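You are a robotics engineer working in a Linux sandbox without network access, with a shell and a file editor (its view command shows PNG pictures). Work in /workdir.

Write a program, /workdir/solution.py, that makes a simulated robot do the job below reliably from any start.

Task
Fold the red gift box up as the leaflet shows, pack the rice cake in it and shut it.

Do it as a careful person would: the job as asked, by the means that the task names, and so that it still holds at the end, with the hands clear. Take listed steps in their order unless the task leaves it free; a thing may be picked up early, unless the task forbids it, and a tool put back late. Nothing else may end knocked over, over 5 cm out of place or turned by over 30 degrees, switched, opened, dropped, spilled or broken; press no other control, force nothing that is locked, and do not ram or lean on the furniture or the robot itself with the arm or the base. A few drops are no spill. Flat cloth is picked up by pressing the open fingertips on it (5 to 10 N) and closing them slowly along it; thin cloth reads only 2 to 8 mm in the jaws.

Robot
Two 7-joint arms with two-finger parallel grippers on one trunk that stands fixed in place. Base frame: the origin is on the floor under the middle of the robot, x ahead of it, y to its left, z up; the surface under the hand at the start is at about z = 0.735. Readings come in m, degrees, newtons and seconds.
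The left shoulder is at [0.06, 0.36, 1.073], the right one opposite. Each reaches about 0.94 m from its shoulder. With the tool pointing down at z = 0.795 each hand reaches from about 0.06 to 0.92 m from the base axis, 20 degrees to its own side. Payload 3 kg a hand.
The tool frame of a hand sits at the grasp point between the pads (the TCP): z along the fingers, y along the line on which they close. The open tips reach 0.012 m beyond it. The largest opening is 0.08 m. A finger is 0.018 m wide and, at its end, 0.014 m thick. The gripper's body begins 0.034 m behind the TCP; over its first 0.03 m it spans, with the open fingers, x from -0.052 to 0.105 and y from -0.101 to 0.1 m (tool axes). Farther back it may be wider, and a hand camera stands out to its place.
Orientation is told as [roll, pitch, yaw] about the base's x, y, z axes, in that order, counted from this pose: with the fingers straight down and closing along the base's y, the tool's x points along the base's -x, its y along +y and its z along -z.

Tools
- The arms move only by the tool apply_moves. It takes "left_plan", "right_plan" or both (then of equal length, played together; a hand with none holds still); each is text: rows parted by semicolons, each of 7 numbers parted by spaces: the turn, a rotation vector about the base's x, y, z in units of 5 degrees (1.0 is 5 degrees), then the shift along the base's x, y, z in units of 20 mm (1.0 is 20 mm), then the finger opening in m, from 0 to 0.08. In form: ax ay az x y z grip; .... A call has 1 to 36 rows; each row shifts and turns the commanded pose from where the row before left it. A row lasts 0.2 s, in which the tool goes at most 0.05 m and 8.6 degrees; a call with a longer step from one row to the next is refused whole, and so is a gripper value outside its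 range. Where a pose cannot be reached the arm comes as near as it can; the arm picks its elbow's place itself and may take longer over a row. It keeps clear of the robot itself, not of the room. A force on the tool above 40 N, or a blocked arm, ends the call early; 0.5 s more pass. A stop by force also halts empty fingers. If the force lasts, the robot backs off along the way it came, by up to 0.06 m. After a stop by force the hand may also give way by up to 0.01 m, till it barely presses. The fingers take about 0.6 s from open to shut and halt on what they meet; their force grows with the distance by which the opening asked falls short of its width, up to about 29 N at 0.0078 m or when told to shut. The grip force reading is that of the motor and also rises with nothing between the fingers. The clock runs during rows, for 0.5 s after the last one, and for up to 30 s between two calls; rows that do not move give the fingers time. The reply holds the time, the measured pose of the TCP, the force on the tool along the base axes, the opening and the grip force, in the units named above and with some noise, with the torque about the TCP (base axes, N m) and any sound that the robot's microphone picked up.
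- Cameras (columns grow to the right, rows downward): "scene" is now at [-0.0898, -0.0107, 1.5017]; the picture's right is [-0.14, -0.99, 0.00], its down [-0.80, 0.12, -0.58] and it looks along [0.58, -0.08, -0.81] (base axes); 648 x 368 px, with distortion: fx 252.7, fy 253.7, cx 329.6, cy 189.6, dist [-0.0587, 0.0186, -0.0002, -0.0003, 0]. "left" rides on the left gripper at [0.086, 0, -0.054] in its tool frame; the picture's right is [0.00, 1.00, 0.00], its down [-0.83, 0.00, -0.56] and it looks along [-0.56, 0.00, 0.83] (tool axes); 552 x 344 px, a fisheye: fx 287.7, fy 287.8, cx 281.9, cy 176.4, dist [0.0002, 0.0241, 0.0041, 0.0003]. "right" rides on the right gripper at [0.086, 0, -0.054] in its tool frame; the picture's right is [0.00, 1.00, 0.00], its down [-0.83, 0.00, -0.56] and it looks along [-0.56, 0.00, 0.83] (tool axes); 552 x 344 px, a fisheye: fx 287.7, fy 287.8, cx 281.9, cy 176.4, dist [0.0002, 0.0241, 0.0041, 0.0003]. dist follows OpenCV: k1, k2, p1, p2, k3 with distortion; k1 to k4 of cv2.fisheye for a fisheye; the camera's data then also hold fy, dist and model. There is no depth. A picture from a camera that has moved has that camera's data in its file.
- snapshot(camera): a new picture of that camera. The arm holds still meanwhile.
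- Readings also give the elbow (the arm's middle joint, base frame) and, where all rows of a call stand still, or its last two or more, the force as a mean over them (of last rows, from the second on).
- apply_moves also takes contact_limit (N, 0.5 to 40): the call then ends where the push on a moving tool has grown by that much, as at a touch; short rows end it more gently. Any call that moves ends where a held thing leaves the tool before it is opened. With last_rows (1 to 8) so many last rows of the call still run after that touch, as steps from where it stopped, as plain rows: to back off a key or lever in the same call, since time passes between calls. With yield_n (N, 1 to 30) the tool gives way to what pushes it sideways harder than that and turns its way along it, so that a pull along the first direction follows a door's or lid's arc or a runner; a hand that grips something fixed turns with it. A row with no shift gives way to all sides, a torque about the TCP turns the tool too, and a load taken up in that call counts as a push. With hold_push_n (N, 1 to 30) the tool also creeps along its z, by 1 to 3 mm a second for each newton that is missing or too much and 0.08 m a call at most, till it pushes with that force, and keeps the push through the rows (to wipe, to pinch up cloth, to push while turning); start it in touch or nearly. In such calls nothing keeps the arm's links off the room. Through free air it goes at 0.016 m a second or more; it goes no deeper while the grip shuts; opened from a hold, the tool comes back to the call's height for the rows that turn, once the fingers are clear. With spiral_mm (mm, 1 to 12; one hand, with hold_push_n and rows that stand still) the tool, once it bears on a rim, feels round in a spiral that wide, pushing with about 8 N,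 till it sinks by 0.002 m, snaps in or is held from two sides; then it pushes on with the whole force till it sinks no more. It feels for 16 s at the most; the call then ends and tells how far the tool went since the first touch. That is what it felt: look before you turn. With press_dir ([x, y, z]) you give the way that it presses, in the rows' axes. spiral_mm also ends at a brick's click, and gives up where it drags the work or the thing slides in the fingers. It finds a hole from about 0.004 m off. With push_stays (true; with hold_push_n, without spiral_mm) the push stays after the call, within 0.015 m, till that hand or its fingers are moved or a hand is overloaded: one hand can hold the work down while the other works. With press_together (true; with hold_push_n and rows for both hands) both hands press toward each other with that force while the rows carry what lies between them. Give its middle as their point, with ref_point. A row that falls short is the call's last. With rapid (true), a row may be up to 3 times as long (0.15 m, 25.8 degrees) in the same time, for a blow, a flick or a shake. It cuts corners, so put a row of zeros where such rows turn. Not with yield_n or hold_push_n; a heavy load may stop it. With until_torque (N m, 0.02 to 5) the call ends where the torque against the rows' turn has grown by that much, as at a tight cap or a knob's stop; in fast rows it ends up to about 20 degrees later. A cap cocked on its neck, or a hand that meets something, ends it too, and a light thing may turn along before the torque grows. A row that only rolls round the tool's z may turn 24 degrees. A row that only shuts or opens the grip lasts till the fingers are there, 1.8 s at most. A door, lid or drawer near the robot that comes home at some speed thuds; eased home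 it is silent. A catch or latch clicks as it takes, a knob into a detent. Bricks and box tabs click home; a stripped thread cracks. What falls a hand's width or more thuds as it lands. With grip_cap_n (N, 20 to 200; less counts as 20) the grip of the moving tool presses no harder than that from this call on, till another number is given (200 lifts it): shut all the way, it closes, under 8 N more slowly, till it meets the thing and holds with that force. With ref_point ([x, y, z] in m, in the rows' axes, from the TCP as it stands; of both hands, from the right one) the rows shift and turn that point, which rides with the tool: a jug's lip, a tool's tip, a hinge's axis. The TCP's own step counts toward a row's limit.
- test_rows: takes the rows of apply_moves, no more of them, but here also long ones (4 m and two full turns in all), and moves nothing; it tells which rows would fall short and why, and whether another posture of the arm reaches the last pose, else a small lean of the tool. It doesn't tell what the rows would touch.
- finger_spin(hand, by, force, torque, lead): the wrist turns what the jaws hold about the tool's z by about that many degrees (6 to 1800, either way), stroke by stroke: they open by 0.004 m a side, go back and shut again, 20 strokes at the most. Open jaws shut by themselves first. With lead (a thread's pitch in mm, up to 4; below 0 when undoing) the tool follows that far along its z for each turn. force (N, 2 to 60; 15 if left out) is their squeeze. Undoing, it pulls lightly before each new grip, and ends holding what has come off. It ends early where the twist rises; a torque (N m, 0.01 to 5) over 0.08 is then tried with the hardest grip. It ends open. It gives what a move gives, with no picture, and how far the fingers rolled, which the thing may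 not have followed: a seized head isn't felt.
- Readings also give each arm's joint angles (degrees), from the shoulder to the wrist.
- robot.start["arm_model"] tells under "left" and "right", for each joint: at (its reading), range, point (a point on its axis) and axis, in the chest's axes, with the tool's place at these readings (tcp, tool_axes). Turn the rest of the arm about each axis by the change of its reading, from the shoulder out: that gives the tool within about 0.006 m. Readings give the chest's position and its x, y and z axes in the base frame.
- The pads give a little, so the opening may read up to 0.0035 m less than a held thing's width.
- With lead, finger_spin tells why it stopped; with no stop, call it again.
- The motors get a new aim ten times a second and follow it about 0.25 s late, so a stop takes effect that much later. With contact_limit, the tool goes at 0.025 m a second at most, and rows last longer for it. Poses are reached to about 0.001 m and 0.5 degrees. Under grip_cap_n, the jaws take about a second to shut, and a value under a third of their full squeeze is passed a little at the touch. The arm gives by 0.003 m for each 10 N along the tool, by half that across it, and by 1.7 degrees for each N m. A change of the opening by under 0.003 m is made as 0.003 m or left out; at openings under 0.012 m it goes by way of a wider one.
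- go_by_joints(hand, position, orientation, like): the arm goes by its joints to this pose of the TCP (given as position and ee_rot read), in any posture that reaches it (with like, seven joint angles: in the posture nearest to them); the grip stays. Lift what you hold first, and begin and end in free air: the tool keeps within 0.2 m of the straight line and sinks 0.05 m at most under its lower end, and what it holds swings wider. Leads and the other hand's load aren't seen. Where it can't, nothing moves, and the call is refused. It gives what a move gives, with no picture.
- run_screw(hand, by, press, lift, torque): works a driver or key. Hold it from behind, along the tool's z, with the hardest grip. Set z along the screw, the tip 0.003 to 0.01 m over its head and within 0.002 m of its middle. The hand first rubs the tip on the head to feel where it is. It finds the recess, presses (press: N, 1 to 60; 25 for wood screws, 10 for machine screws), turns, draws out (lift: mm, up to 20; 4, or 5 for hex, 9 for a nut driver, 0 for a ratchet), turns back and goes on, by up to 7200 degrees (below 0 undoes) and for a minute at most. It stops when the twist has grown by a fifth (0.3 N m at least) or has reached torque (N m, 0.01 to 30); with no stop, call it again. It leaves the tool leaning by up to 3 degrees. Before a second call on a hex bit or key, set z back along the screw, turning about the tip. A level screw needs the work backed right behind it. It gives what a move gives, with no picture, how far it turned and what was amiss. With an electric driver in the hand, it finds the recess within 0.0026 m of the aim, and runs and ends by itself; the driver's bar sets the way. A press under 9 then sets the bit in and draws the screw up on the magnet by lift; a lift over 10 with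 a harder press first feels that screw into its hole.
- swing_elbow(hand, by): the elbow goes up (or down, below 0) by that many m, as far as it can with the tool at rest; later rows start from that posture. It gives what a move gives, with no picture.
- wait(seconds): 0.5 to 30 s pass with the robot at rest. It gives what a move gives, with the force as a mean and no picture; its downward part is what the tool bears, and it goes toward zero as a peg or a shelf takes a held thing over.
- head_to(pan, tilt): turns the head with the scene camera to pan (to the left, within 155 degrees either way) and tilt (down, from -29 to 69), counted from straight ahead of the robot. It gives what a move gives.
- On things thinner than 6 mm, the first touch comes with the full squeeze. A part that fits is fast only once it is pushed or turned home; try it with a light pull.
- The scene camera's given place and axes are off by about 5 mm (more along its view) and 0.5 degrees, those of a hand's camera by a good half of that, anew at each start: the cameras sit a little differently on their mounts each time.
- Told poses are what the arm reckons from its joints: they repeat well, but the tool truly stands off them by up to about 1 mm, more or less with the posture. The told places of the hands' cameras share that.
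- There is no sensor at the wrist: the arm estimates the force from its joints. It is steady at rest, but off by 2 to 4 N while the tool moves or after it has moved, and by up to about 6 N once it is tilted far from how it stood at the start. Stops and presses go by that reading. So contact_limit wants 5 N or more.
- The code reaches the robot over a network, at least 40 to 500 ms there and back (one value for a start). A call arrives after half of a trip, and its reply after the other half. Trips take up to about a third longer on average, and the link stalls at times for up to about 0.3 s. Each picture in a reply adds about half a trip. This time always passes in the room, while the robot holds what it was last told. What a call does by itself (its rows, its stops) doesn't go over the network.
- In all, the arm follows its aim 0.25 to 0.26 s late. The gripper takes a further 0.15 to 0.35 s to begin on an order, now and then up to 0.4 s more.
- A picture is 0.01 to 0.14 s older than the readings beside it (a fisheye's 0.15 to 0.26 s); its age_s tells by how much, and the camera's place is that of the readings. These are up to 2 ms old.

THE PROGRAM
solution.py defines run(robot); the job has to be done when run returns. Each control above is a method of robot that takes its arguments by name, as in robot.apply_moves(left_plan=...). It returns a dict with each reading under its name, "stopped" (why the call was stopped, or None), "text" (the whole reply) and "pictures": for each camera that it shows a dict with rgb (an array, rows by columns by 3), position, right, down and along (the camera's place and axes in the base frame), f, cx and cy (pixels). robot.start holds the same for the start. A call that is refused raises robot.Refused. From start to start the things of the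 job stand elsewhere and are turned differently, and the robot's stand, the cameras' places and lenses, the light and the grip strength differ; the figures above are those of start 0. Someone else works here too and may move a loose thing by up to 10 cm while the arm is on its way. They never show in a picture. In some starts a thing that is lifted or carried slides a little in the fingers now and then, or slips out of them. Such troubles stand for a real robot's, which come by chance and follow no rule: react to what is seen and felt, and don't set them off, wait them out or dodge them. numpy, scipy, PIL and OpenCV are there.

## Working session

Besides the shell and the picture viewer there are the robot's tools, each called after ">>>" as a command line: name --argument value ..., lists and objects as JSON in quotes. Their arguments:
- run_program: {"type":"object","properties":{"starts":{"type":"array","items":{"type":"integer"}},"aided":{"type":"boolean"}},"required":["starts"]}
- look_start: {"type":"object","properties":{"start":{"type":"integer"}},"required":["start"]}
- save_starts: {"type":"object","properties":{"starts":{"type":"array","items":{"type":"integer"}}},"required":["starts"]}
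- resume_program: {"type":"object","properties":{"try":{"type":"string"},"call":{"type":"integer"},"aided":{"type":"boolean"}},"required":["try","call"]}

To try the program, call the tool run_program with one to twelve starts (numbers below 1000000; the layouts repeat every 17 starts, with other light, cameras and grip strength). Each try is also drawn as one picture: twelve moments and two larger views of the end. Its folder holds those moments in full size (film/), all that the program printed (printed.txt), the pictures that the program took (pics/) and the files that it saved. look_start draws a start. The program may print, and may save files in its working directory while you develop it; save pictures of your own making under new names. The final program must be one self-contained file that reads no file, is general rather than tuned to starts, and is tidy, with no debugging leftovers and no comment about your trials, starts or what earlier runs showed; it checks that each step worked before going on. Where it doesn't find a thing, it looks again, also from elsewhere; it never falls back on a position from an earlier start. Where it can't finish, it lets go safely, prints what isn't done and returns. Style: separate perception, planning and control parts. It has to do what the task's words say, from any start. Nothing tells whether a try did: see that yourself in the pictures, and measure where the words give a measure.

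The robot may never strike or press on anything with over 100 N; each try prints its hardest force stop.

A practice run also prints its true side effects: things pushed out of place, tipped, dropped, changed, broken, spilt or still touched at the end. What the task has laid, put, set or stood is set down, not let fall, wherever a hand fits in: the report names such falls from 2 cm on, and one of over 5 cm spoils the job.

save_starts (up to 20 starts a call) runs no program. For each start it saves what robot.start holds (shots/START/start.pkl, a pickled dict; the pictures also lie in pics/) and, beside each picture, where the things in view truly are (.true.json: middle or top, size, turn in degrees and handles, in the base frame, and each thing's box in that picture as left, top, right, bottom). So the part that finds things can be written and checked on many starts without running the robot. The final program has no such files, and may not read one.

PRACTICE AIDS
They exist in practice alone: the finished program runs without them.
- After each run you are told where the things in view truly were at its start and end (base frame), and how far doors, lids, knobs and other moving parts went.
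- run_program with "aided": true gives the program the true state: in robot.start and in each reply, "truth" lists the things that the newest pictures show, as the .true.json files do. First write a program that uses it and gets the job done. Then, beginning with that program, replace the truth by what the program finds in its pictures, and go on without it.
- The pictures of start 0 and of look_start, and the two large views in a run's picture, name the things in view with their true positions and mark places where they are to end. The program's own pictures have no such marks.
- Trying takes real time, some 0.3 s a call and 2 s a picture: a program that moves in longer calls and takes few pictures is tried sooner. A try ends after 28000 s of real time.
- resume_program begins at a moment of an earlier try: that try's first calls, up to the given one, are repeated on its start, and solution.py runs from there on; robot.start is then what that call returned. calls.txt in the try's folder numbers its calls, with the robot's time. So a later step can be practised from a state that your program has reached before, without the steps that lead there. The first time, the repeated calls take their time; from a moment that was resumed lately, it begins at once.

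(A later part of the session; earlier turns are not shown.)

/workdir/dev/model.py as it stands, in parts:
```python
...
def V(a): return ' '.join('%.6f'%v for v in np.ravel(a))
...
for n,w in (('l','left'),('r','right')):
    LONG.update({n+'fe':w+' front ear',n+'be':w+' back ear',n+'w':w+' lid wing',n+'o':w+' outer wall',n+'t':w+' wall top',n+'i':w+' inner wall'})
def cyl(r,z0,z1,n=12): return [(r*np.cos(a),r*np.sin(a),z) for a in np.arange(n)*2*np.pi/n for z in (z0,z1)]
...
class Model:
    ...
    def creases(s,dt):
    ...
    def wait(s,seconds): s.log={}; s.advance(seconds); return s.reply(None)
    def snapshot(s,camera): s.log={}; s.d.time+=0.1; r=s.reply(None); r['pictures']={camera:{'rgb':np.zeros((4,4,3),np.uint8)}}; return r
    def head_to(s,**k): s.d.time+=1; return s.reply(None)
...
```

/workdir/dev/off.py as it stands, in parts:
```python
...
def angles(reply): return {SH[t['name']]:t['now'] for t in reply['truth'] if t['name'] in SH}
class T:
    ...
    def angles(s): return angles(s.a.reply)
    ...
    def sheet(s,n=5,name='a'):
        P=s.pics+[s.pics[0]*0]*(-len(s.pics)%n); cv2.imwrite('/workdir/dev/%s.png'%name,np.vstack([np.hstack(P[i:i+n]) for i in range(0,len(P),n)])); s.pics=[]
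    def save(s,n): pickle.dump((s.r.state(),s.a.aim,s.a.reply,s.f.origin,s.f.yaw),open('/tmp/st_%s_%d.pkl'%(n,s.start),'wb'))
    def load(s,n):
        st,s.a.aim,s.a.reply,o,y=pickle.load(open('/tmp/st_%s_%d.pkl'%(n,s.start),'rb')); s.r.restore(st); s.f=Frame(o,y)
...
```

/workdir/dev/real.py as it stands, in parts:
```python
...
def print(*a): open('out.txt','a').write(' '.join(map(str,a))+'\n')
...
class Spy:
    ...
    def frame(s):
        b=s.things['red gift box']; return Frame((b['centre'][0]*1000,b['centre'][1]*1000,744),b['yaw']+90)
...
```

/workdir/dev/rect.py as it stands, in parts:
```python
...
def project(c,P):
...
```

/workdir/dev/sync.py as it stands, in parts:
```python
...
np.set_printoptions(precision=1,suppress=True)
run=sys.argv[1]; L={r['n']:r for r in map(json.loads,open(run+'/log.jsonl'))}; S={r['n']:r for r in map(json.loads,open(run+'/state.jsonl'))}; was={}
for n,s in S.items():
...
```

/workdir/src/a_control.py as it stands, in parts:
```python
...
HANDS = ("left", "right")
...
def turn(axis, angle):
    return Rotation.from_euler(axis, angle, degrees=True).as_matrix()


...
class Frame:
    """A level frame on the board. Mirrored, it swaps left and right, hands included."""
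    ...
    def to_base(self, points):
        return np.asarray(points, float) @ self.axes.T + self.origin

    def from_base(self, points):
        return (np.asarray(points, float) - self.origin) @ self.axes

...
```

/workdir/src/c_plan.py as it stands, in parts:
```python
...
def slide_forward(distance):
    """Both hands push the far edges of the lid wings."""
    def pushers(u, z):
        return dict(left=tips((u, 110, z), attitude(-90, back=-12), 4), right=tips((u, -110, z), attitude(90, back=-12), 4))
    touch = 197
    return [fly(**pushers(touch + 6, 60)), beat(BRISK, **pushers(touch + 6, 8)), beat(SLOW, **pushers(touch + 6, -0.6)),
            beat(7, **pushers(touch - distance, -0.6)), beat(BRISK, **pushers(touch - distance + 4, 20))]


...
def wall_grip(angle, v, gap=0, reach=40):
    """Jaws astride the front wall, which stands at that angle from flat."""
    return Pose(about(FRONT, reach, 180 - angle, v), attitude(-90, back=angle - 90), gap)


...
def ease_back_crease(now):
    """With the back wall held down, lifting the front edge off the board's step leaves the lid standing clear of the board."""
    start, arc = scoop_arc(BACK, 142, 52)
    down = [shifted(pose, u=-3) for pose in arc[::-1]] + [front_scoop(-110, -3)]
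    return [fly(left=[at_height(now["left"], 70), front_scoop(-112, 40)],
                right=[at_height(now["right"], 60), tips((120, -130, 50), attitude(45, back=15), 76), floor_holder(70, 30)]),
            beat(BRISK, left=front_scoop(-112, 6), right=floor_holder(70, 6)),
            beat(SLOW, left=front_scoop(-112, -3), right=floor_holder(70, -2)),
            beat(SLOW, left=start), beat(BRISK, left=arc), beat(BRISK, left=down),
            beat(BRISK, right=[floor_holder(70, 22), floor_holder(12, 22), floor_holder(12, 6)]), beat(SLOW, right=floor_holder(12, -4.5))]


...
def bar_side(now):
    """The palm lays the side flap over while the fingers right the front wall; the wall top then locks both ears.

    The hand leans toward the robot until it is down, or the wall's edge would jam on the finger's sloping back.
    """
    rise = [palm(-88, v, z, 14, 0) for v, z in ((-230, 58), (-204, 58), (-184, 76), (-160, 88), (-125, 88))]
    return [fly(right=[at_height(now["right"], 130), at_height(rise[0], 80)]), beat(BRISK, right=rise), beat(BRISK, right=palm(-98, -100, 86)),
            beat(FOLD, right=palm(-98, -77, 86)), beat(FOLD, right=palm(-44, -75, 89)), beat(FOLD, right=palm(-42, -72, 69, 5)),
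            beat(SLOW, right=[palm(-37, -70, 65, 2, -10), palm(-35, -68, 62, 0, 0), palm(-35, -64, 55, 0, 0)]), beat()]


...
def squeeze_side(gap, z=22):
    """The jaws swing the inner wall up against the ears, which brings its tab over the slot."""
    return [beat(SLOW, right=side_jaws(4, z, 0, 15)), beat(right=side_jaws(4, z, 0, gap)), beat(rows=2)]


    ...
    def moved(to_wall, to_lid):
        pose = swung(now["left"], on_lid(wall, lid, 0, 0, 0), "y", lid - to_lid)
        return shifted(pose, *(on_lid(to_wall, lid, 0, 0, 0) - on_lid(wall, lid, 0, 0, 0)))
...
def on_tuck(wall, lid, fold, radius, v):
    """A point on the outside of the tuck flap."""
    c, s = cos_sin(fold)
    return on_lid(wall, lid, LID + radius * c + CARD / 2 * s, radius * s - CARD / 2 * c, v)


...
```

View /workdir/dev/a.png

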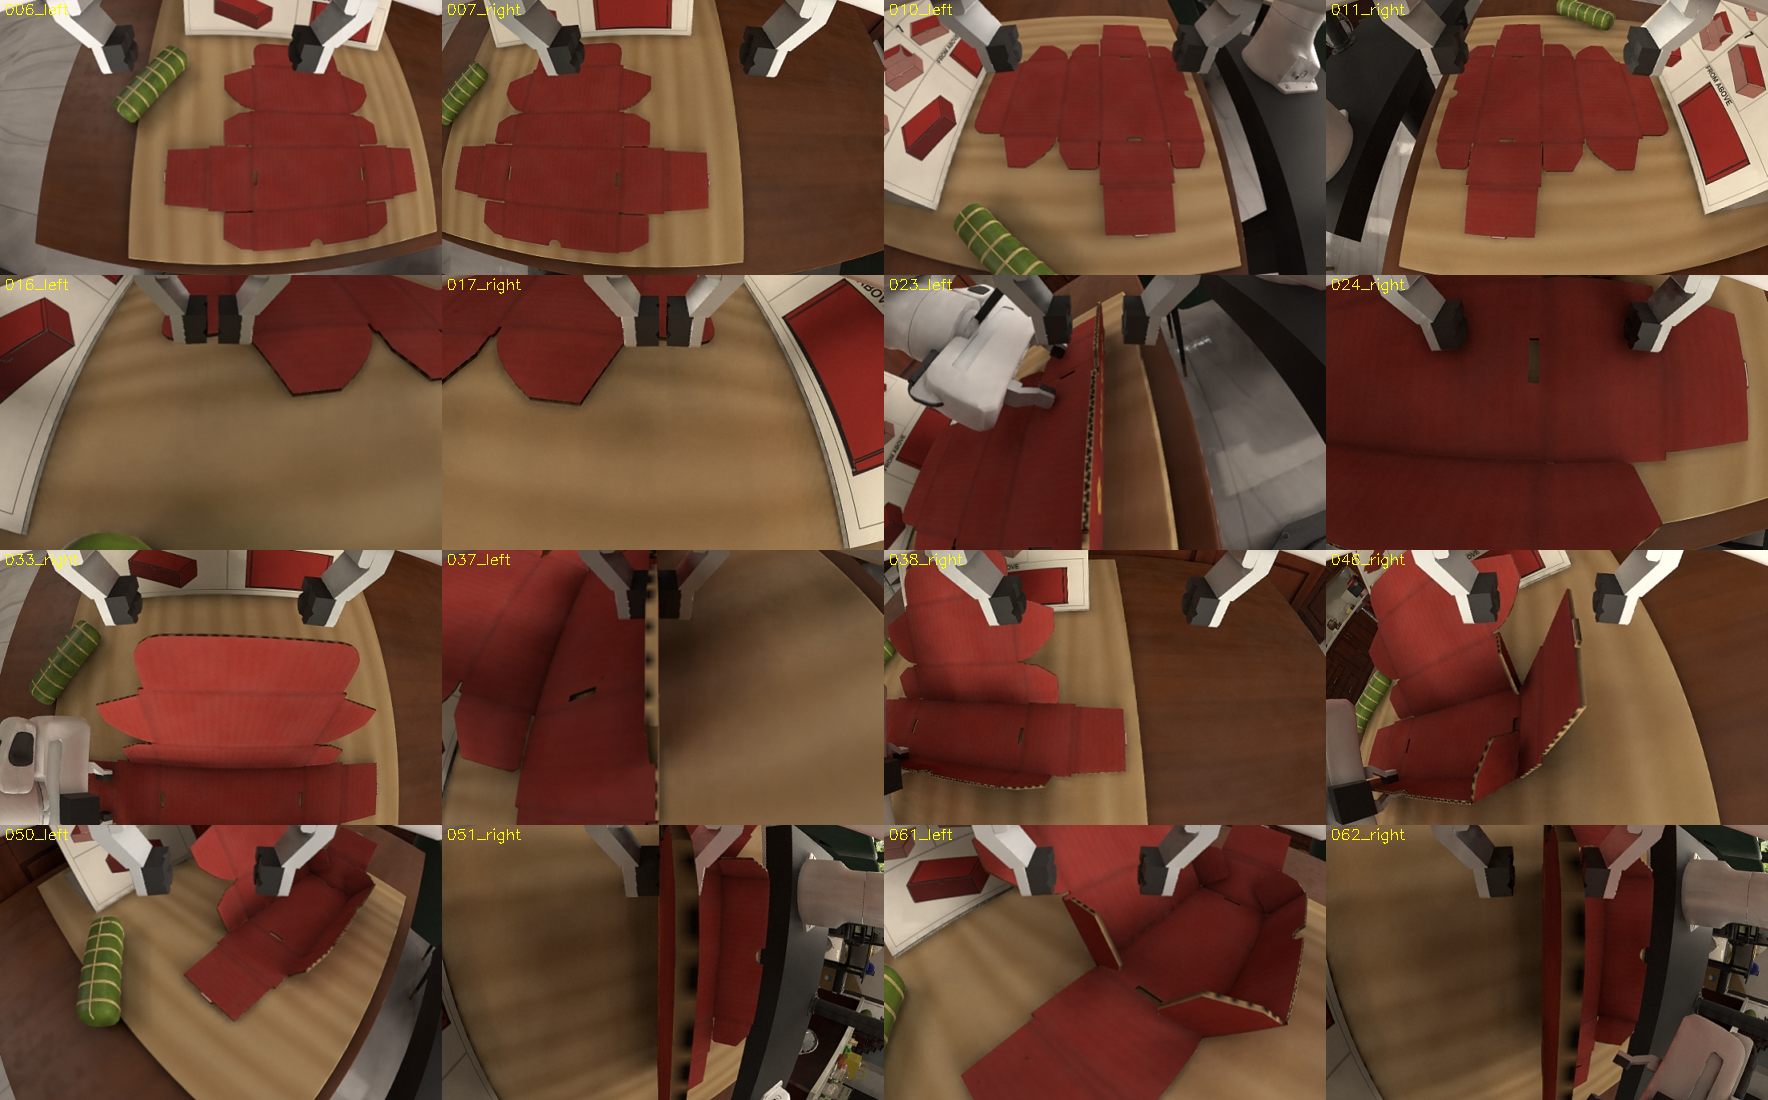

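```bash
cd /workdir && cat > /tmp/c.py <<'E'
import sys; sys.path.insert(0,'/workdir/dev')
from rect import *
from scipy.spatial.transform import Rotation as Rot
np.set_printoptions(precision=2,suppress=True,linewidth=200)
for s in range(17):
    th={}
    for c in ('scene','left','right'):
        for t in json.load(open('shots/%d/pics/000_%s.true.json'%(s,c)))['things']: th[t['name']]=t
    b=th['red gift box']; R=Rot.from_euler('z',b['yaw']+90,degrees=True).as_matrix(); O=np.array([*b['centre'][:2],.744]); out=[]
    for c in ('scene','left','right'):
        cam=json.load(open('shots/%d/pics/000_%s.json'%(s,c))); im=cv2.blur(cv2.imread('shots/%d/pics/000_%s.png'%(s,c))[...,::-1].astype(np.float32),(3,3)); o=''
        ck=(np.array(th['rice cake']['centre'])-O)@R*1000
        for n,(u0,u1,v0,v1,z) in dict(card=(-80,150,-70,70,3),board=(80,220,-250,-160,0),table=(-50,200,-380,-300,-9),cake=(ck[0]-10,ck[0]+10,ck[1]-10,ck[1]+10,25)).items():
            P=np.stack(np.meshgrid(np.linspace(u0,u1,12),np.linspace(v0,v1,12),[z]),-1).reshape(-1,3)/1000@R.T+O; p=project(cam,P).round().astype(int)
            ok=(p>=0).all(1)&(p[:,0]<im.shape[1])&(p[:,1]<im.shape[0])
            if ok.sum()<20: o+=' '*16; continue
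            C=im[p[ok,1],p[ok,0]]; m=np.median(C,0); o+=' %3d %.2f %.2f |'%(m[0],np.median(C[:,1]/C[:,0]),np.median(C[:,2]/C[:,1]))
        out.append(o)
    print('%2d'%s,'#'.join(out))
print(json.load(open('shots/3/pics/000_left.json'))); print(th['rice cake'])
E
python3 /tmp/c.py
```

```text
 0   94 0.37 0.86 | 116 0.81 0.70 |  68 0.59 0.61 |  80 1.07 0.54 |#                                                                #  94 0.35 0.83 | 119 0.78 0.68 |  70 0.57 0.61 |                
 1  121 0.36 0.84 | 147 0.78 0.68 |  79 0.57 0.61 | 125 0.99 0.67 |# 107 0.37 0.85 | 132 0.81 0.70 |                  72 1.13 0.50 |# 116 0.36 0.84 | 144 0.76 0.68 |  81 0.59 0.66 |                
 2  140 0.37 0.86 | 171 0.80 0.69 |  93 0.58 0.64 | 139 1.03 0.63 |# 136 0.39 0.91 | 166 0.84 0.74 |                 105 1.12 0.56 |# 149 0.39 0.91 | 180 0.83 0.73 | 105 0.64 0.74 | 129 1.05 0.70 |
 3   99 0.34 0.78 | 131 0.77 0.65 |  74 0.57 0.58 |  76 1.06 0.44 |# 119 0.36 0.81 |                                  76 1.07 0.50 |# 108 0.35 0.77 | 146 0.77 0.65 |  85 0.59 0.62 |  82 1.14 0.42 |
 4  126 0.33 0.76 | 158 0.73 0.63 |  92 0.54 0.58 | 103 0.93 0.54 |#                 173 0.82 0.69 |                                # 123 0.36 0.83 | 155 0.77 0.68 |  93 0.59 0.66 |                
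 5  112 0.35 0.82 | 134 0.77 0.67 |  75 0.57 0.60 |  95 0.99 0.60 |# 110 0.33 0.80 | 134 0.73 0.66 |                  85 0.98 0.55 |# 108 0.36 0.84 | 132 0.78 0.68 |  74 0.59 0.65 |  72 1.03 0.55 |
 6  116 0.34 0.80 | 146 0.75 0.66 |  84 0.57 0.64 |  84 0.99 0.50 |# 108 0.35 0.83 | 138 0.78 0.69 |                  67 1.05 0.48 |# 119 0.36 0.82 | 158 0.78 0.68 |  98 0.65 0.74 |  82 1.03 0.54 |
 7  136 0.38 0.86 | 170 0.82 0.70 |  99 0.62 0.67 |  95 1.09 0.54 |# 106 0.38 0.88 | 132 0.83 0.71 |  77 0.67 0.73 |  65 1.17 0.51 |# 120 0.36 0.83 | 152 0.79 0.68 |  81 0.57 0.59 | 106 1.02 0.55 |
 8  162 0.38 0.86 | 194 0.81 0.70 | 117 0.61 0.69 | 137 1.03 0.57 |# 165 0.37 0.86 |                                                # 170 0.35 0.85 | 206 0.76 0.70 | 130 0.59 0.73 |                
 9  104 0.37 0.89 | 127 0.80 0.72 |  69 0.58 0.65 |  82 1.07 0.54 |# 109 0.36 0.89 | 134 0.77 0.73 |                  80 1.00 0.58 |# 115 0.36 0.86 | 140 0.77 0.71 |  83 0.61 0.70 |                
10  127 0.37 0.88 | 157 0.80 0.71 |  87 0.60 0.68 |  97 1.04 0.56 |# 130 0.39 0.89 |                                                # 110 0.38 0.86 | 139 0.82 0.70 |  81 0.65 0.72 |  77 1.11 0.59 |
11  116 0.34 0.84 | 137 0.74 0.69 |  73 0.55 0.61 | 103 1.01 0.53 |# 114 0.37 0.85 | 143 0.79 0.71 |                  84 1.13 0.51 |#  98 0.35 0.83 | 119 0.77 0.68 |  65 0.60 0.69 |  89 1.00 0.63 |
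12  114 0.38 0.92 | 147 0.81 0.74 |  82 0.60 0.68 |  93 1.07 0.58 |# 109 0.39 0.96 |                                                # 113 0.36 0.90 | 140 0.78 0.73 |  82 0.61 0.72 |                
13  113 0.36 0.83 | 141 0.79 0.68 |  78 0.59 0.62 |  99 1.04 0.53 |# 110 0.35 0.82 | 145 0.77 0.67 |                  69 1.07 0.45 |# 114 0.35 0.81 | 144 0.76 0.66 |  81 0.58 0.62 |                
14   98 0.37 0.89 | 120 0.81 0.72 |  62 0.58 0.63 |  83 1.05 0.58 |# 109 0.39 0.92 | 134 0.82 0.75 |                  71 1.13 0.59 |# 110 0.34 0.83 | 134 0.73 0.68 |  71 0.55 0.65 |                
15  102 0.38 0.88 | 120 0.82 0.71 |  69 0.61 0.64 |  79 1.17 0.47 |# 129 0.40 0.91 | 151 0.84 0.74 |                  82 1.16 0.59 |# 103 0.36 0.86 | 119 0.79 0.70 |  70 0.60 0.66 |  96 1.15 0.55 |
16  108 0.36 0.89 | 135 0.80 0.72 |  74 0.59 0.67 |  80 1.08 0.55 |# 115 0.35 0.87 | 153 0.78 0.72 |                  71 1.06 0.57 |# 132 0.37 0.86 | 165 0.80 0.70 |  96 0.62 0.70 |  90 1.15 0.48 |
{'position': [0.4767, 0.0433, 1.034], 'right': [-0.0008, 1.0, 0.0002], 'down': [0.8266, 0.0006, 0.5628], 'along': [0.5628, 0.0006, -0.8266], 'f': 287.7, 'cx': 281.9, 'cy': 176.4, 'fy': 287.8, 'dist': [0.0002, 0.0241, 0.0041, 0.0003], 'model': 'fisheye', 'age_s': 0.191}
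{'name': 'rice cake', 'centre': [0.621, 0.244, 0.761], 'size': [0.142, 0.046, 0.041], 'yaw': -33.0, 'tilt': 7, 'foot_top_z': [0.733, 0.789], 'box': [504, 136, 563, 208]}
```

```bash
cd /workdir && cat > src/b_perception.py <<'E'


# ---------------------------------------------------------------------------------------------
# Perception
# ---------------------------------------------------------------------------------------------

TABLE_TOP, BOARD = 735.0, 9.0  # the table's height, the board's thickness
CARD = 2.8
HALF_WIDTH, HALF_LENGTH, WALL, LID = 46.5, 98.3, 59.0, 89.8
CAKE_SIZE = np.array([142.0, 46.0, 41.0])

Panel = namedtuple("Panel", "parent pivot axis outline")
Box = namedtuple("Box", "frame angles")
Cake = namedtuple("Cake", "centre yaw pitch")


def blank_panels():
    """The flat blank, parents first. Each outline's last and first corners bound its crease; a positive angle folds it up."""
    def across(half):
        return half + [(u, -v) for u, v in half[::-1]]
    panels = {
        "floor": Panel(None, None, None, across([(-HALF_WIDTH, HALF_LENGTH), (HALF_WIDTH, HALF_LENGTH)])),
        "front wall": Panel("floor", (-HALF_WIDTH, 0), (0, 1), across([(-HALF_WIDTH, 95), (-105, 95), (-105, 9), (-98, 6)])),
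        "back wall": Panel("floor", (HALF_WIDTH, 0), (0, -1), across([(HALF_WIDTH, 95), (105.3, 95)])),
        "lid": Panel("back wall", (105.3, 0), (0, -1), across([(105.3, 87), (195.1, 87)])),
        "tuck flap": Panel("lid", (195.1, 0), (0, -1), across([(195.1, 82), (225, 82), (234, 80), (241, 75), (245.5, 67), (247, 59)])),
    }
    ear = [(49.5, 95), (49.5, 132), (52.5, 135), (86.5, 135), (102.8, 111), (102.8, 95)]
    for hand, side in zip(HANDS, (1, -1)):
        for name, parent, outline in (
                ("front ear", "front wall", [(-u, v) for u, v in ear]),
                ("back ear", "back wall", ear),
                ("lid wing", "lid", [(108, 87), (110, 99), (116, 110), (125, 120), (136, 128), (148, 134), (170, 134), (187, 87)]),
                ("outer wall", "floor", [(46, HALF_LENGTH), (47.3, 157.4), (-47.3, 157.4), (-46, HALF_LENGTH)]),
                ("wall top", f"{hand} outer wall", [(45.5, 157.4), (45.5, 164.2), (-45.5, 164.2), (-45.5, 157.4)]),
                ("inner wall", f"{hand} wall top", [(43, 164.2), (40.5, 221.5), (-40.5, 221.5), (-43, 164.2)])):
            panels[f"{hand} {name}"] = Panel(parent, (0, side * outline[0][1]), (side, 0), [(u, side * v) for u, v in outline])
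    return panels


PANELS = blank_panels()
CREASES = list(PANELS)[1:]
FLAT = dict.fromkeys(CREASES, 0.0)


class Rim:
    """Points along the outlines of all panels of the flat blank."""

    def __init__(self):
        rows = []
        for owner, panel in enumerate(PANELS.values()):
            corners = np.array(panel.outline, float)
            for a, b in zip(corners, np.roll(corners, -1, 0)):
                along = (b - a) / np.linalg.norm(b - a)
                outward = np.array([along[1], -along[0]]) * np.sign(cv2.contourArea(corners.astype(np.float32), True))
                for index, point in enumerate(np.linspace(a, b, int(np.linalg.norm(b - a) / 6) + 2, endpoint=False)):
                    beyond = tuple(point + 0.5 * outward)
                    cut = all(cv2.pointPolygonTest(np.float32(other.outline), beyond, False) < 0 for other in PANELS.values())
                    rows.append((*point, 0, *along, 0, *outward, 0, owner, cut, index > 0))
        rows = np.array(rows)
        self.points, self.along, self.outward = rows[:, 0:3], rows[:, 3:6], rows[:, 6:9]
        self.owner, self.cut, self.straight = rows[:, 9].astype(int), rows[:, 10] > 0, rows[:, 11] > 0
        self.splits = np.flatnonzero(np.diff(self.owner)) + 1
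        lines = {"floor": set()}
        for name in CREASES:
            lines[name] = lines[PANELS[name].parent] | {name}
        self.moved_by = np.array([[crease in line for crease in CREASES] for line in lines.values()])[self.owner]


RIM = Rim()


class Shape:
    """The panels of a box where they stand in the base frame."""

    def __init__(self, box):
        placed = {"floor": (box.frame.axes, box.frame.to_base((0, 0, CARD / 2)))}
        self.creases = []
        for name in CREASES:
            panel = PANELS[name]
            (axes, origin), pivot, axis = placed[panel.parent], np.array([*panel.pivot, 0.0]), np.array([*panel.axis, 0.0])
            folded = axes @ cv2.Rodrigues(axis * np.radians(box.angles[name]))[0]
            placed[name] = folded, origin + axes @ pivot - folded @ pivot
            self.creases.append((origin + axes @ pivot, axes @ axis))
        self.axes, self.origins = (np.array(part) for part in zip(*placed.values()))
        self.normals = self.axes[RIM.owner, :, 2]
        self.middle = self.turned(RIM.points) + self.origins[RIM.owner]

    def turned(self, vectors):
        return np.einsum("nij,nj->ni", self.axes[RIM.owner], vectors)

    def faces(self, place):
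        """The rim points on those sides of the card that face a camera."""
        return self.middle + self.normals * np.sign(((place - self.middle) * self.normals).sum(1, keepdims=True)) * CARD / 2

    def hidden(self, place, points, owners):
        """Which points lie behind another panel."""
        hidden = np.zeros(len(points), bool)
        for index, (panel, axes, origin) in enumerate(zip(PANELS.values(), self.axes, self.origins)):
            eye, ends = (place - origin) @ axes, (points - origin) @ axes
            behind = np.flatnonzero((ends[:, 2] * np.sign(eye[2]) < 0) & (owners != index))
            spots = eye[:2] + (ends[behind, :2] - eye[:2]) * (eye[2] / (eye[2] - ends[behind, 2:]))
            corners = cv2.convexHull(np.float32(panel.outline))[:, 0]
            sides, offsets = np.roll(corners, -1, 0) - corners, spots[:, None] - corners
            hidden[behind] |= (sides[:, 0] * offsets[..., 1] > sides[:, 1] * offsets[..., 0]).all(1)
        return hidden


class View:
    """A picture, sorted into colours, with its camera. The mount is that camera's error: a shift and a turn in its own axes."""

    def __init__(self, picture, mount):
        self.picture, self.mount = picture, mount
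        self.told = np.array([picture[axis] for axis in ("right", "down", "along")])
        r, g, b = cv2.split(cv2.GaussianBlur(np.float32(picture["rgb"]), (0, 0), 0.6))
        self.tone = g - 0.47 * r
        self.red = (self.tone < 0) & (r > 14)
        self.green = (g > 0.92 * r) & (b < 0.74 * g) & (g > 14)
        self.wood = (self.tone > 0) & (b < 0.8 * g) & (r > 14) & ~self.green
        self.pale = self.wood & (g > 0.68 * r)

    @property
    def place(self):
        return np.array(self.picture["position"]) * 1000 + self.mount[:3] @ self.told

    def project(self, points):
        picture, k = self.picture, self.picture["dist"]
        x, y, z = np.moveaxis((points - self.place) @ self.told.T @ cv2.Rodrigues(self.mount[3:])[0], -1, 0)
        if picture.get("model") == "fisheye":
            radius = np.hypot(x, y) + 1e-9
            angle = np.arctan2(radius, z)
            scale = angle * np.polyval([*k[3::-1], 1], angle ** 2) / radius
            x, y = x * scale, y * scale
        else:
            x, y = x / np.maximum(z, 1), y / np.maximum(z, 1)
            square = x * x + y * y
            scale = np.polyval([k[4], k[1], k[0], 1], square) + 2 * k[2] * y + 2 * k[3] * x
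            x, y = x * scale + k[3] * square, y * scale + k[2] * square
        return np.clip(np.stack([picture["f"] * x + picture["cx"], picture["fy"] * y + picture["cy"]], -1), -3000, 3000).astype(np.float32)

    def read(self, layer, points):
        """A layer of the picture at a grid of points; zero outside it."""
        return cv2.remap(np.float32(layer), self.project(points), None, cv2.INTER_LINEAR)

    def mask(self, polygons):
        mask = np.zeros(self.red.shape, np.uint8)
        for polygon in polygons:
            cv2.fillPoly(mask, [np.int32(polygon * 16)], 1, shift=4)
        return mask

    def covered(self, shape):
        return self.mask(np.split(self.project(shape.faces(self.place)), RIM.splits))

    def edges(self, shape, reach):
        """Looks across the card's edges in sight for where red gives way to wood, or to the tan of a cut edge.

        Gives the rim points that were found, their places, the directions across, how far out the edges lie and how surely.
        """
        faces, outward = shape.faces(self.place), shape.turned(RIM.outward)
        distance = np.linalg.norm(faces - self.place, axis=1)
        rays, pixel = (faces - self.place) / distance[:, None], distance / self.picture["f"]
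        across = np.cross(shape.turned(RIM.along), rays)
        slant = np.linalg.norm(across, axis=1)
        across *= (np.sign((across * outward).sum(1)) / (slant + 1e-9))[:, None]
        beyond = faces + across * np.maximum(2.0, 2 * pixel)[:, None]
        bare = self.read(self.covered(shape), beyond[None])[0] < 0.1
        cut_shows = RIM.cut & ((outward * rays).sum(1) * CARD < -1.2 * pixel)
        chosen = np.flatnonzero(RIM.straight & (bare | cut_shows) & (distance > 35) & (slant > 0.3) & (np.abs((shape.normals * rays).sum(1)) > 0.12))
        chosen = chosen[~shape.hidden(self.place, faces[chosen], RIM.owner[chosen])]
        step = np.maximum(0.8 * pixel[chosen], reach / 12)
        offsets = step[:, None] * np.arange(-14, 15)
        lines = faces[chosen, None] + offsets[..., None] * across[chosen, None]
        tone, red, wood = (self.read(layer, lines) if len(chosen) else offsets for layer in (self.tone, self.red, self.wood))
        rise = tone[:, 2:] - tone[:, :-2]
        peaks = (rise[:, 1:-1] >= rise[:, :-2]) & (rise[:, 1:-1] > rise[:, 2:]) & (red[:, :-4] > 0.6) & (wood[:, 4:] > 0.6)
        nearness = 1 - (offsets[:, 2:-2] / np.maximum(reach, 2.5 * step)[:, None]) ** 2
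        merit = np.where(peaks, np.sqrt(np.maximum(rise[:, 1:-1], 0)) * nearness, 0)
        found = np.flatnonzero(merit.max(1) > 0)
        best = merit[found].argmax(1)
        before, peak, after = (rise[found, best + index] for index in range(3))
        offset = offsets[found, best + 2] + step[found] * (after - before) / (4 * peak - 2 * after - 2 * before)
        chosen = chosen[found]
        return chosen, faces[chosen], across[chosen], offset, np.hypot(0.7, 0.5 * pixel[chosen])


def climb(score, start, strides, rounds):
    """Pattern search: each number is moved by its stride for as long as the score rises, then the strides are halved."""
    best, top = np.array(start, float), score(start)
    for scale in 0.5 ** np.arange(rounds):
        rising = True
        while rising:
            rising = False
            for move in np.vstack([np.diag(strides), -np.diag(strides)]) * scale:
                while (value := score(best + move)) > top:
                    best, top, rising = best + move, value, True
    return best


def overlap(box, views):
    """How much of what the box would cover in the pictures is red, and how much is wood, in square mm."""
    shape, areas = Shape(box), np.zeros(2)
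    for view in views:
        distance = np.linalg.norm(shape.middle - view.place, axis=1)
        if distance.min() > 45:
            covered = view.covered(shape).view(bool)
            areas += np.array([np.count_nonzero(covered & view.red), np.count_nonzero(covered & view.wood)]) * (distance.mean() / view.picture["f"]) ** 2
    return areas


def silhouette(box, views):
    red, wood = overlap(box, views)
    return red - wood


def search_crease(box, views, crease):
    """The angle of one crease that suits the silhouettes best; where they do not tell, it stays as it was thought to be."""
    guess = box.angles[crease]
    options = [box._replace(angles={**box.angles, crease: angle}) for angle in guess + np.arange(-96, 97, 6) if -70 <= angle <= 135]
    return max(options, key=lambda option: silhouette(option, views) - 2 * abs(option.angles[crease] - guess))


def search_place(box, views, span):
    """The place within a span of the expected one that suits the silhouettes best."""
    def score(move):
        return silhouette(box._replace(frame=box.frame.moved(move[0], move[1], yaw=move[2])), views)
    grid = np.arange(-span, span + 1, 30)
    u, v, yaw = climb(score, max(((u, v, 0) for u in grid for v in grid), key=score), (12, 12, 8), 3)
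    return box._replace(frame=box.frame.moved(u, v, yaw=yaw))


def fit_box(box, views, loose=(), mounts=(), reaches=(12, 7, 4, 2.5)):
    """Moves the box, its creases and the given camera mounts so that its edges lie where the pictures show them.

    Loose creases are trusted less than the others. Also gives how many edge points agree in the end.
    """
    doubt = np.array([8, 8, 3] + [15 if crease in loose else 2 for crease in CREASES] + [3, 3, 3, 0.006, 0.006, 0.006] * len(mounts))
    change = np.concatenate([np.zeros(3 + len(CREASES)), *mounts])
    fitted = box
    for reach in reaches:
        shape, rates, errors = Shape(fitted), [], []
        pivots, axes = np.array(shape.creases).transpose(1, 0, 2)
        for view in views:
            chosen, points, across, offset, noise = view.edges(shape, reach)
            spin = np.cross(points - fitted.frame.origin, across)[:, 2:]
            folds = (np.cross(points[:, None] - pivots, across[:, None]) * axes).sum(2) * RIM.moved_by[chosen]
            camera = -np.hstack([across @ view.told.T, np.cross(points - view.place, across) @ view.told.T])
            columns = [across @ box.frame.axes[:, :2], np.radians(spin), np.radians(folds)] + [camera * (view.mount is mount) for mount in mounts]
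            rates.append(np.hstack(columns) / noise[:, None])
            errors.append(offset / noise)
        rates, errors, step = np.vstack(rates), np.concatenate(errors), np.zeros(len(change))
        for _ in range(4):
            weighted = rates.T / (1 + ((errors - rates @ step) / (0.4 * reach)) ** 2) ** 2 / 3
            step = np.linalg.solve(weighted @ rates + np.diag(doubt ** -2.0), weighted @ errors - change / doubt ** 2)
        change += step
        fitted = Box(box.frame.moved(*change[:2], yaw=change[2]), {crease: box.angles[crease] + fold for crease, fold in zip(CREASES, change[3:])})
        for mount, error in zip(mounts, change[3 + len(CREASES):].reshape(-1, 6)):
            mount[:] = error
    return fitted, np.count_nonzero(np.abs(errors - rates @ step) < 1.5)


def plan_view(views, layer, frame, us, vs, z):
    """The share of the pictures that show a colour at each point of a level grid."""
    grid = frame.to_base(np.stack(np.meshgrid(us, vs, [z], indexing="ij"), -1)[:, :, 0])
    return (sum(view.read(getattr(view, layer), grid) for view in views)
            / (sum(view.read(view.red | view.wood | view.green, grid) for view in views) + 0.01))


GROUND = Frame((0, 0, TABLE_TOP + BOARD), 0)
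GROUND_GRID = np.arange(100, 1100, 5.0), np.arange(-700, 700, 5.0)


def find_blank(views):
    """Matches the flat blank's outline, turned every way, with the red on the table."""
    red = plan_view(views, "red", GROUND, *GROUND_GRID, CARD)
    matches = []
    for yaw in range(-90, 91, 5):
        pattern = np.zeros((111, 111), np.float32)
        for panel in PANELS.values():
            cv2.fillPoly(pattern, [np.int32((np.array(panel.outline) @ turn("z", yaw)[:2, :2].T / 5 + 55)[:, ::-1].round())], 1)
        _, match, _, (column, row) = cv2.minMaxLoc(cv2.matchTemplate(red, 2 * pattern - cv2.dilate(pattern, np.ones((9, 9))), cv2.TM_CCORR))
        matches.append((match / pattern.sum(), GROUND_GRID[0][row + 55], GROUND_GRID[1][column + 55], yaw))
    match, x, y, yaw = max(matches)
    return Box(GROUND.moved(x, y, yaw=yaw), FLAT) if match > 0.5 else None
E
cat > dev/data.py <<'E'
"""looks(run) -> list of (n, {camera: picture}, truth Box)"""
import json,glob
def picture(f):
    p=json.load(open(f[:-4]+'.json')); p['rgb']=cv2.imread(f)[...,::-1]; p['file']=f; return p
def truth_box(th):
    b=th['red gift box']; return Box(Frame((b['centre'][0]*1000,b['centre'][1]*1000,744),b['yaw']+90),{c:th.get('red gift box '+c,{'now':0})['now'] for c in CREASES})
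def looks(run):
    files=sorted(f for f in glob.glob(run+'/pics/*.png') if '/000_' not in f); th={}; out=[]; prev=None; k=0
    for r in map(json.loads,open(run+'/log.jsonl')):
        for t in r.get('truth',[]): th[t['name']]=t
        if r['call']=='snapshot' and k<len(files):
            f=files[k]; k+=1
            if prev!='snapshot': out.append([r['n'],{},None,None])
            out[-1][1][f[:-4].split('_')[-1]]=picture(f); out[-1][2]=truth_box(th); out[-1][3]=dict(th)
        prev=r['call']
    return out
def overlay(view,box,k=1,reach=2.5):
    im=cv2.resize(np.ascontiguousarray(view.picture['rgb'][...,::-1]),None,fx=k,fy=k,interpolation=cv2.INTER_CUBIC); im=cv2.convertScaleAbs(im,alpha=1.3); s=Shape(box); F=s.faces(view.place)
    for p in view.project(F[~s.hidden(view.place,F,RIM.owner)]): cv2.circle(im,tuple(np.int32((p+.5)*k)),0 if k<2 else 1,(255,255,0),-1)
    c,P,A,o,n=view.edges(s,reach)
    for p,e in zip(view.project(P+A*o[:,None]),o/n): cv2.circle(im,tuple(np.int32((p+.5)*k)),1,(0,255,0) if abs(e)<1.5 else (255,0,255),-1)
    return im
def sheet(ims,cols,name='a'):
    H=max(i.shape[0] for i in ims);W=max(i.shape[1] for i in ims); ims=[cv2.copyMakeBorder(i,0,H-i.shape[0],0,W-i.shape[1],0) for i in ims]; ims+=[ims[0]*0]*(-len(ims)%cols)
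    cv2.imwrite('/workdir/dev/%s.png'%name,np.vstack([np.hstack(ims[i:i+cols]) for i in range(0,len(ims),cols)]))
def err(box,true): return np.r_[true.frame.from_base(box.frame.origin)[:2],box.frame.yaw-true.frame.yaw]
E
sed -i '/^CARD = 2.8$/d;/^HALF_WIDTH, HALF_LENGTH, WALL = /d;/^LID, TUCK = /,+2d' src/c_plan.py
cat > dev/v1.py <<'E'
exec(open('/workdir/dev/off.py').read()); exec(open('/workdir/dev/data.py').read()); np.set_printoptions(precision=1)
for s in range(17):
    D=pickle.load(open('shots/%d/start.pkl'%s,'rb')); th={}
    for c in ('scene','left','right'):
        for t in json.load(open('shots/%d/pics/000_%s.true.json'%(s,c)))['things']: th[t['name']]=t
    t0=time.time(); V=[View(p,np.zeros(6)) for p in D['pictures'].values()]; b=find_blank(V); t1=time.time(); b2,n=fit_box(b,V); print(s,err(b,truth_box(th)),err(b2,truth_box(th)),n,'%.2f %.2f'%(t1-t0,time.time()-t1))
for run in sorted(glob.glob('runs/035_*')):
    L=looks(run); M={c:np.zeros(6) for c in ('scene','left','right')}; V=[View(p,M[c]) for l in L[:2] for c,p in l[1].items()]
    b=find_blank(V); b,n=fit_box(b,V,mounts=list(M.values()),reaches=(12,8,5,3,2.5,2.5)); print(run,err(b,L[0][2]),n,*[m*[1,1,1,57,57,57] for m in M.values()],np.array(list(b.angles.values())))
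sheet([overlay(v,b,1.5) for v in V[1:]],2)
E
python3 dev/v1.py
```

```text
0 [ 4.   1.9 -1. ] [ 3.   7.  -0.2] 352 0.16 0.12
1 [0. 0. 1.] [3.6 1.9 0.4] 304 0.13 0.11
2 [5. 6. 0.] [-3.1  7.2 -0.8] 281 0.08 0.09
3 [ 5.8 -5.2  3. ] [ 0.6 -0.4  0.6] 244 0.07 0.06
4 [  3.3 -10.3   1. ] [-1.2 -5.4 -0.4] 323 0.11 0.11
5 [-4.   0.1 -2. ] [-3.9 -1.4  0.5] 371 0.12 0.10
6 [1. 0. 1.] [ 0.4  2.9 -0.6] 345 0.12 0.10
7 [-2.8  0.1 -2. ] [-3.1  1.6 -0.2] 424 0.12 0.09
8 [ 2.7  6.1 -2. ] [-1.9 -0.4 -0.2] 263 0.13 0.10
9 [-0.9 -4.   1. ] [-3.2 -1.2  0.4] 333 0.13 0.12
10 [ 0.1  6.  -1. ] [-0.2  3.2  0.7] 286 0.13 0.13
11 [-0.9  4.  -1. ] [-2.   0.4 -0.3] 506 0.13 0.11
12 [ 3.2  4.9 -2. ] [ 0.3 -0.  -0.4] 331 0.13 0.12
13 [ 0.2  9.  -1. ] [-3.3  7.6  0.7] 355 0.09 0.10
14 [-8.   0.1 -1. ] [-0.   1.9 -0.6] 210 0.09 0.09
15 [11.1  2.6 -2. ] [1.5 1.6 0.1] 361 0.12 0.10
16 [-0.9  2.   2. ] [-6.5  6.7 -0.5] 354 0.13 0.10
runs/035_start1 [1.4 0.2 0.2] 1347 [ 0.9  0.8 -1.8  0.1  0.3  0.1] [ 1.1 -1.2 -1.5 -0.  -0.1  0.4] [0.2 1.5 0.1 0.2 0.1 0. ] [-1.4 -1.5  1.5 -0.6  0.4  0.1  1.6 -0.4 -0.7 -0.7 -1.1 -0.7  0.8 -0.6 -1.1 -1.1]
runs/035_start10 [-0.  -0.1  0.7] 1139 [ 2.2 -1.6  7.  -0.1  0.3 -0.1] [-0.6  1.5  5.  -0.1 -0.  -0.1] [ 2.9 -0.8  1.4 -0.3 -0.  -0.2] [-0.4 -0.4  0.9 -1.3  0.1  0.7  0.8  0.1 -0.6 -0.7  0.3  0.5  0.9 -0.  -1.  -1. ]
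runs/035_start16 [-0.3 -0.2 -0.2] 1317 [ 2.4 -3.2  4.9  0.1  0.4  0. ] [ 0.   3.4 -0.9 -0.1  0.3 -0.3] [ 0.9 -1.5  5.1  0.  -0.  -0.3] [-0.9 -0.8  1.4 -1.1  0.3  0.5  0.5 -0.3 -0.5 -0.5  0.9  0.8  1.1 -0.  -0.8 -0.8]
runs/035_start3 [ 1.   0.  -0.5] 1394 [-0.6  1.   4.6 -0.6 -0.2  0.5] [-0.3  1.3  1.  -0.1 -0.2  0. ] [ 2.1  2.9  5.2  0.2 -0.1 -0.1] [-0.9 -0.5  0.7 -1.1  0.8  0.8  1.  -0.2 -0.5 -0.5  1.7  1.4  1.5 -0.  -0.5 -0.5]
runs/035_start5 [ 1.2 -1.1 -0. ] 1400 [-0.4 -1.7  0.9  0.3 -0.1  0.1] [ 0.9 -2.1  2.8 -0.   0.1  0.2] [-1.3  1.1  3.8 -0.1 -0.1  0.4] [-0.8 -0.6  1.  -1.5  1.1  0.8  0.7 -0.5 -0.3 -0.3  1.   1.   1.   0.1 -0.6 -0.7]
runs/035_start8 [-0.2 -0.4 -0.8] 1330 [ 2.8  0.1  7.1 -0.5  0.4 -0. ] [-1.1 -0.5 -1.3 -0.3  0.1  0.3] [ 0.1 -0.1  1.8 -0.3 -0.3  0.2] [-0.6 -1.1  1.4 -0.7 -0.6 -0.7  0.2 -0.2 -1.3 -1.3 -0.1  0.3  1.3  0.  -0.8 -0.8]
```

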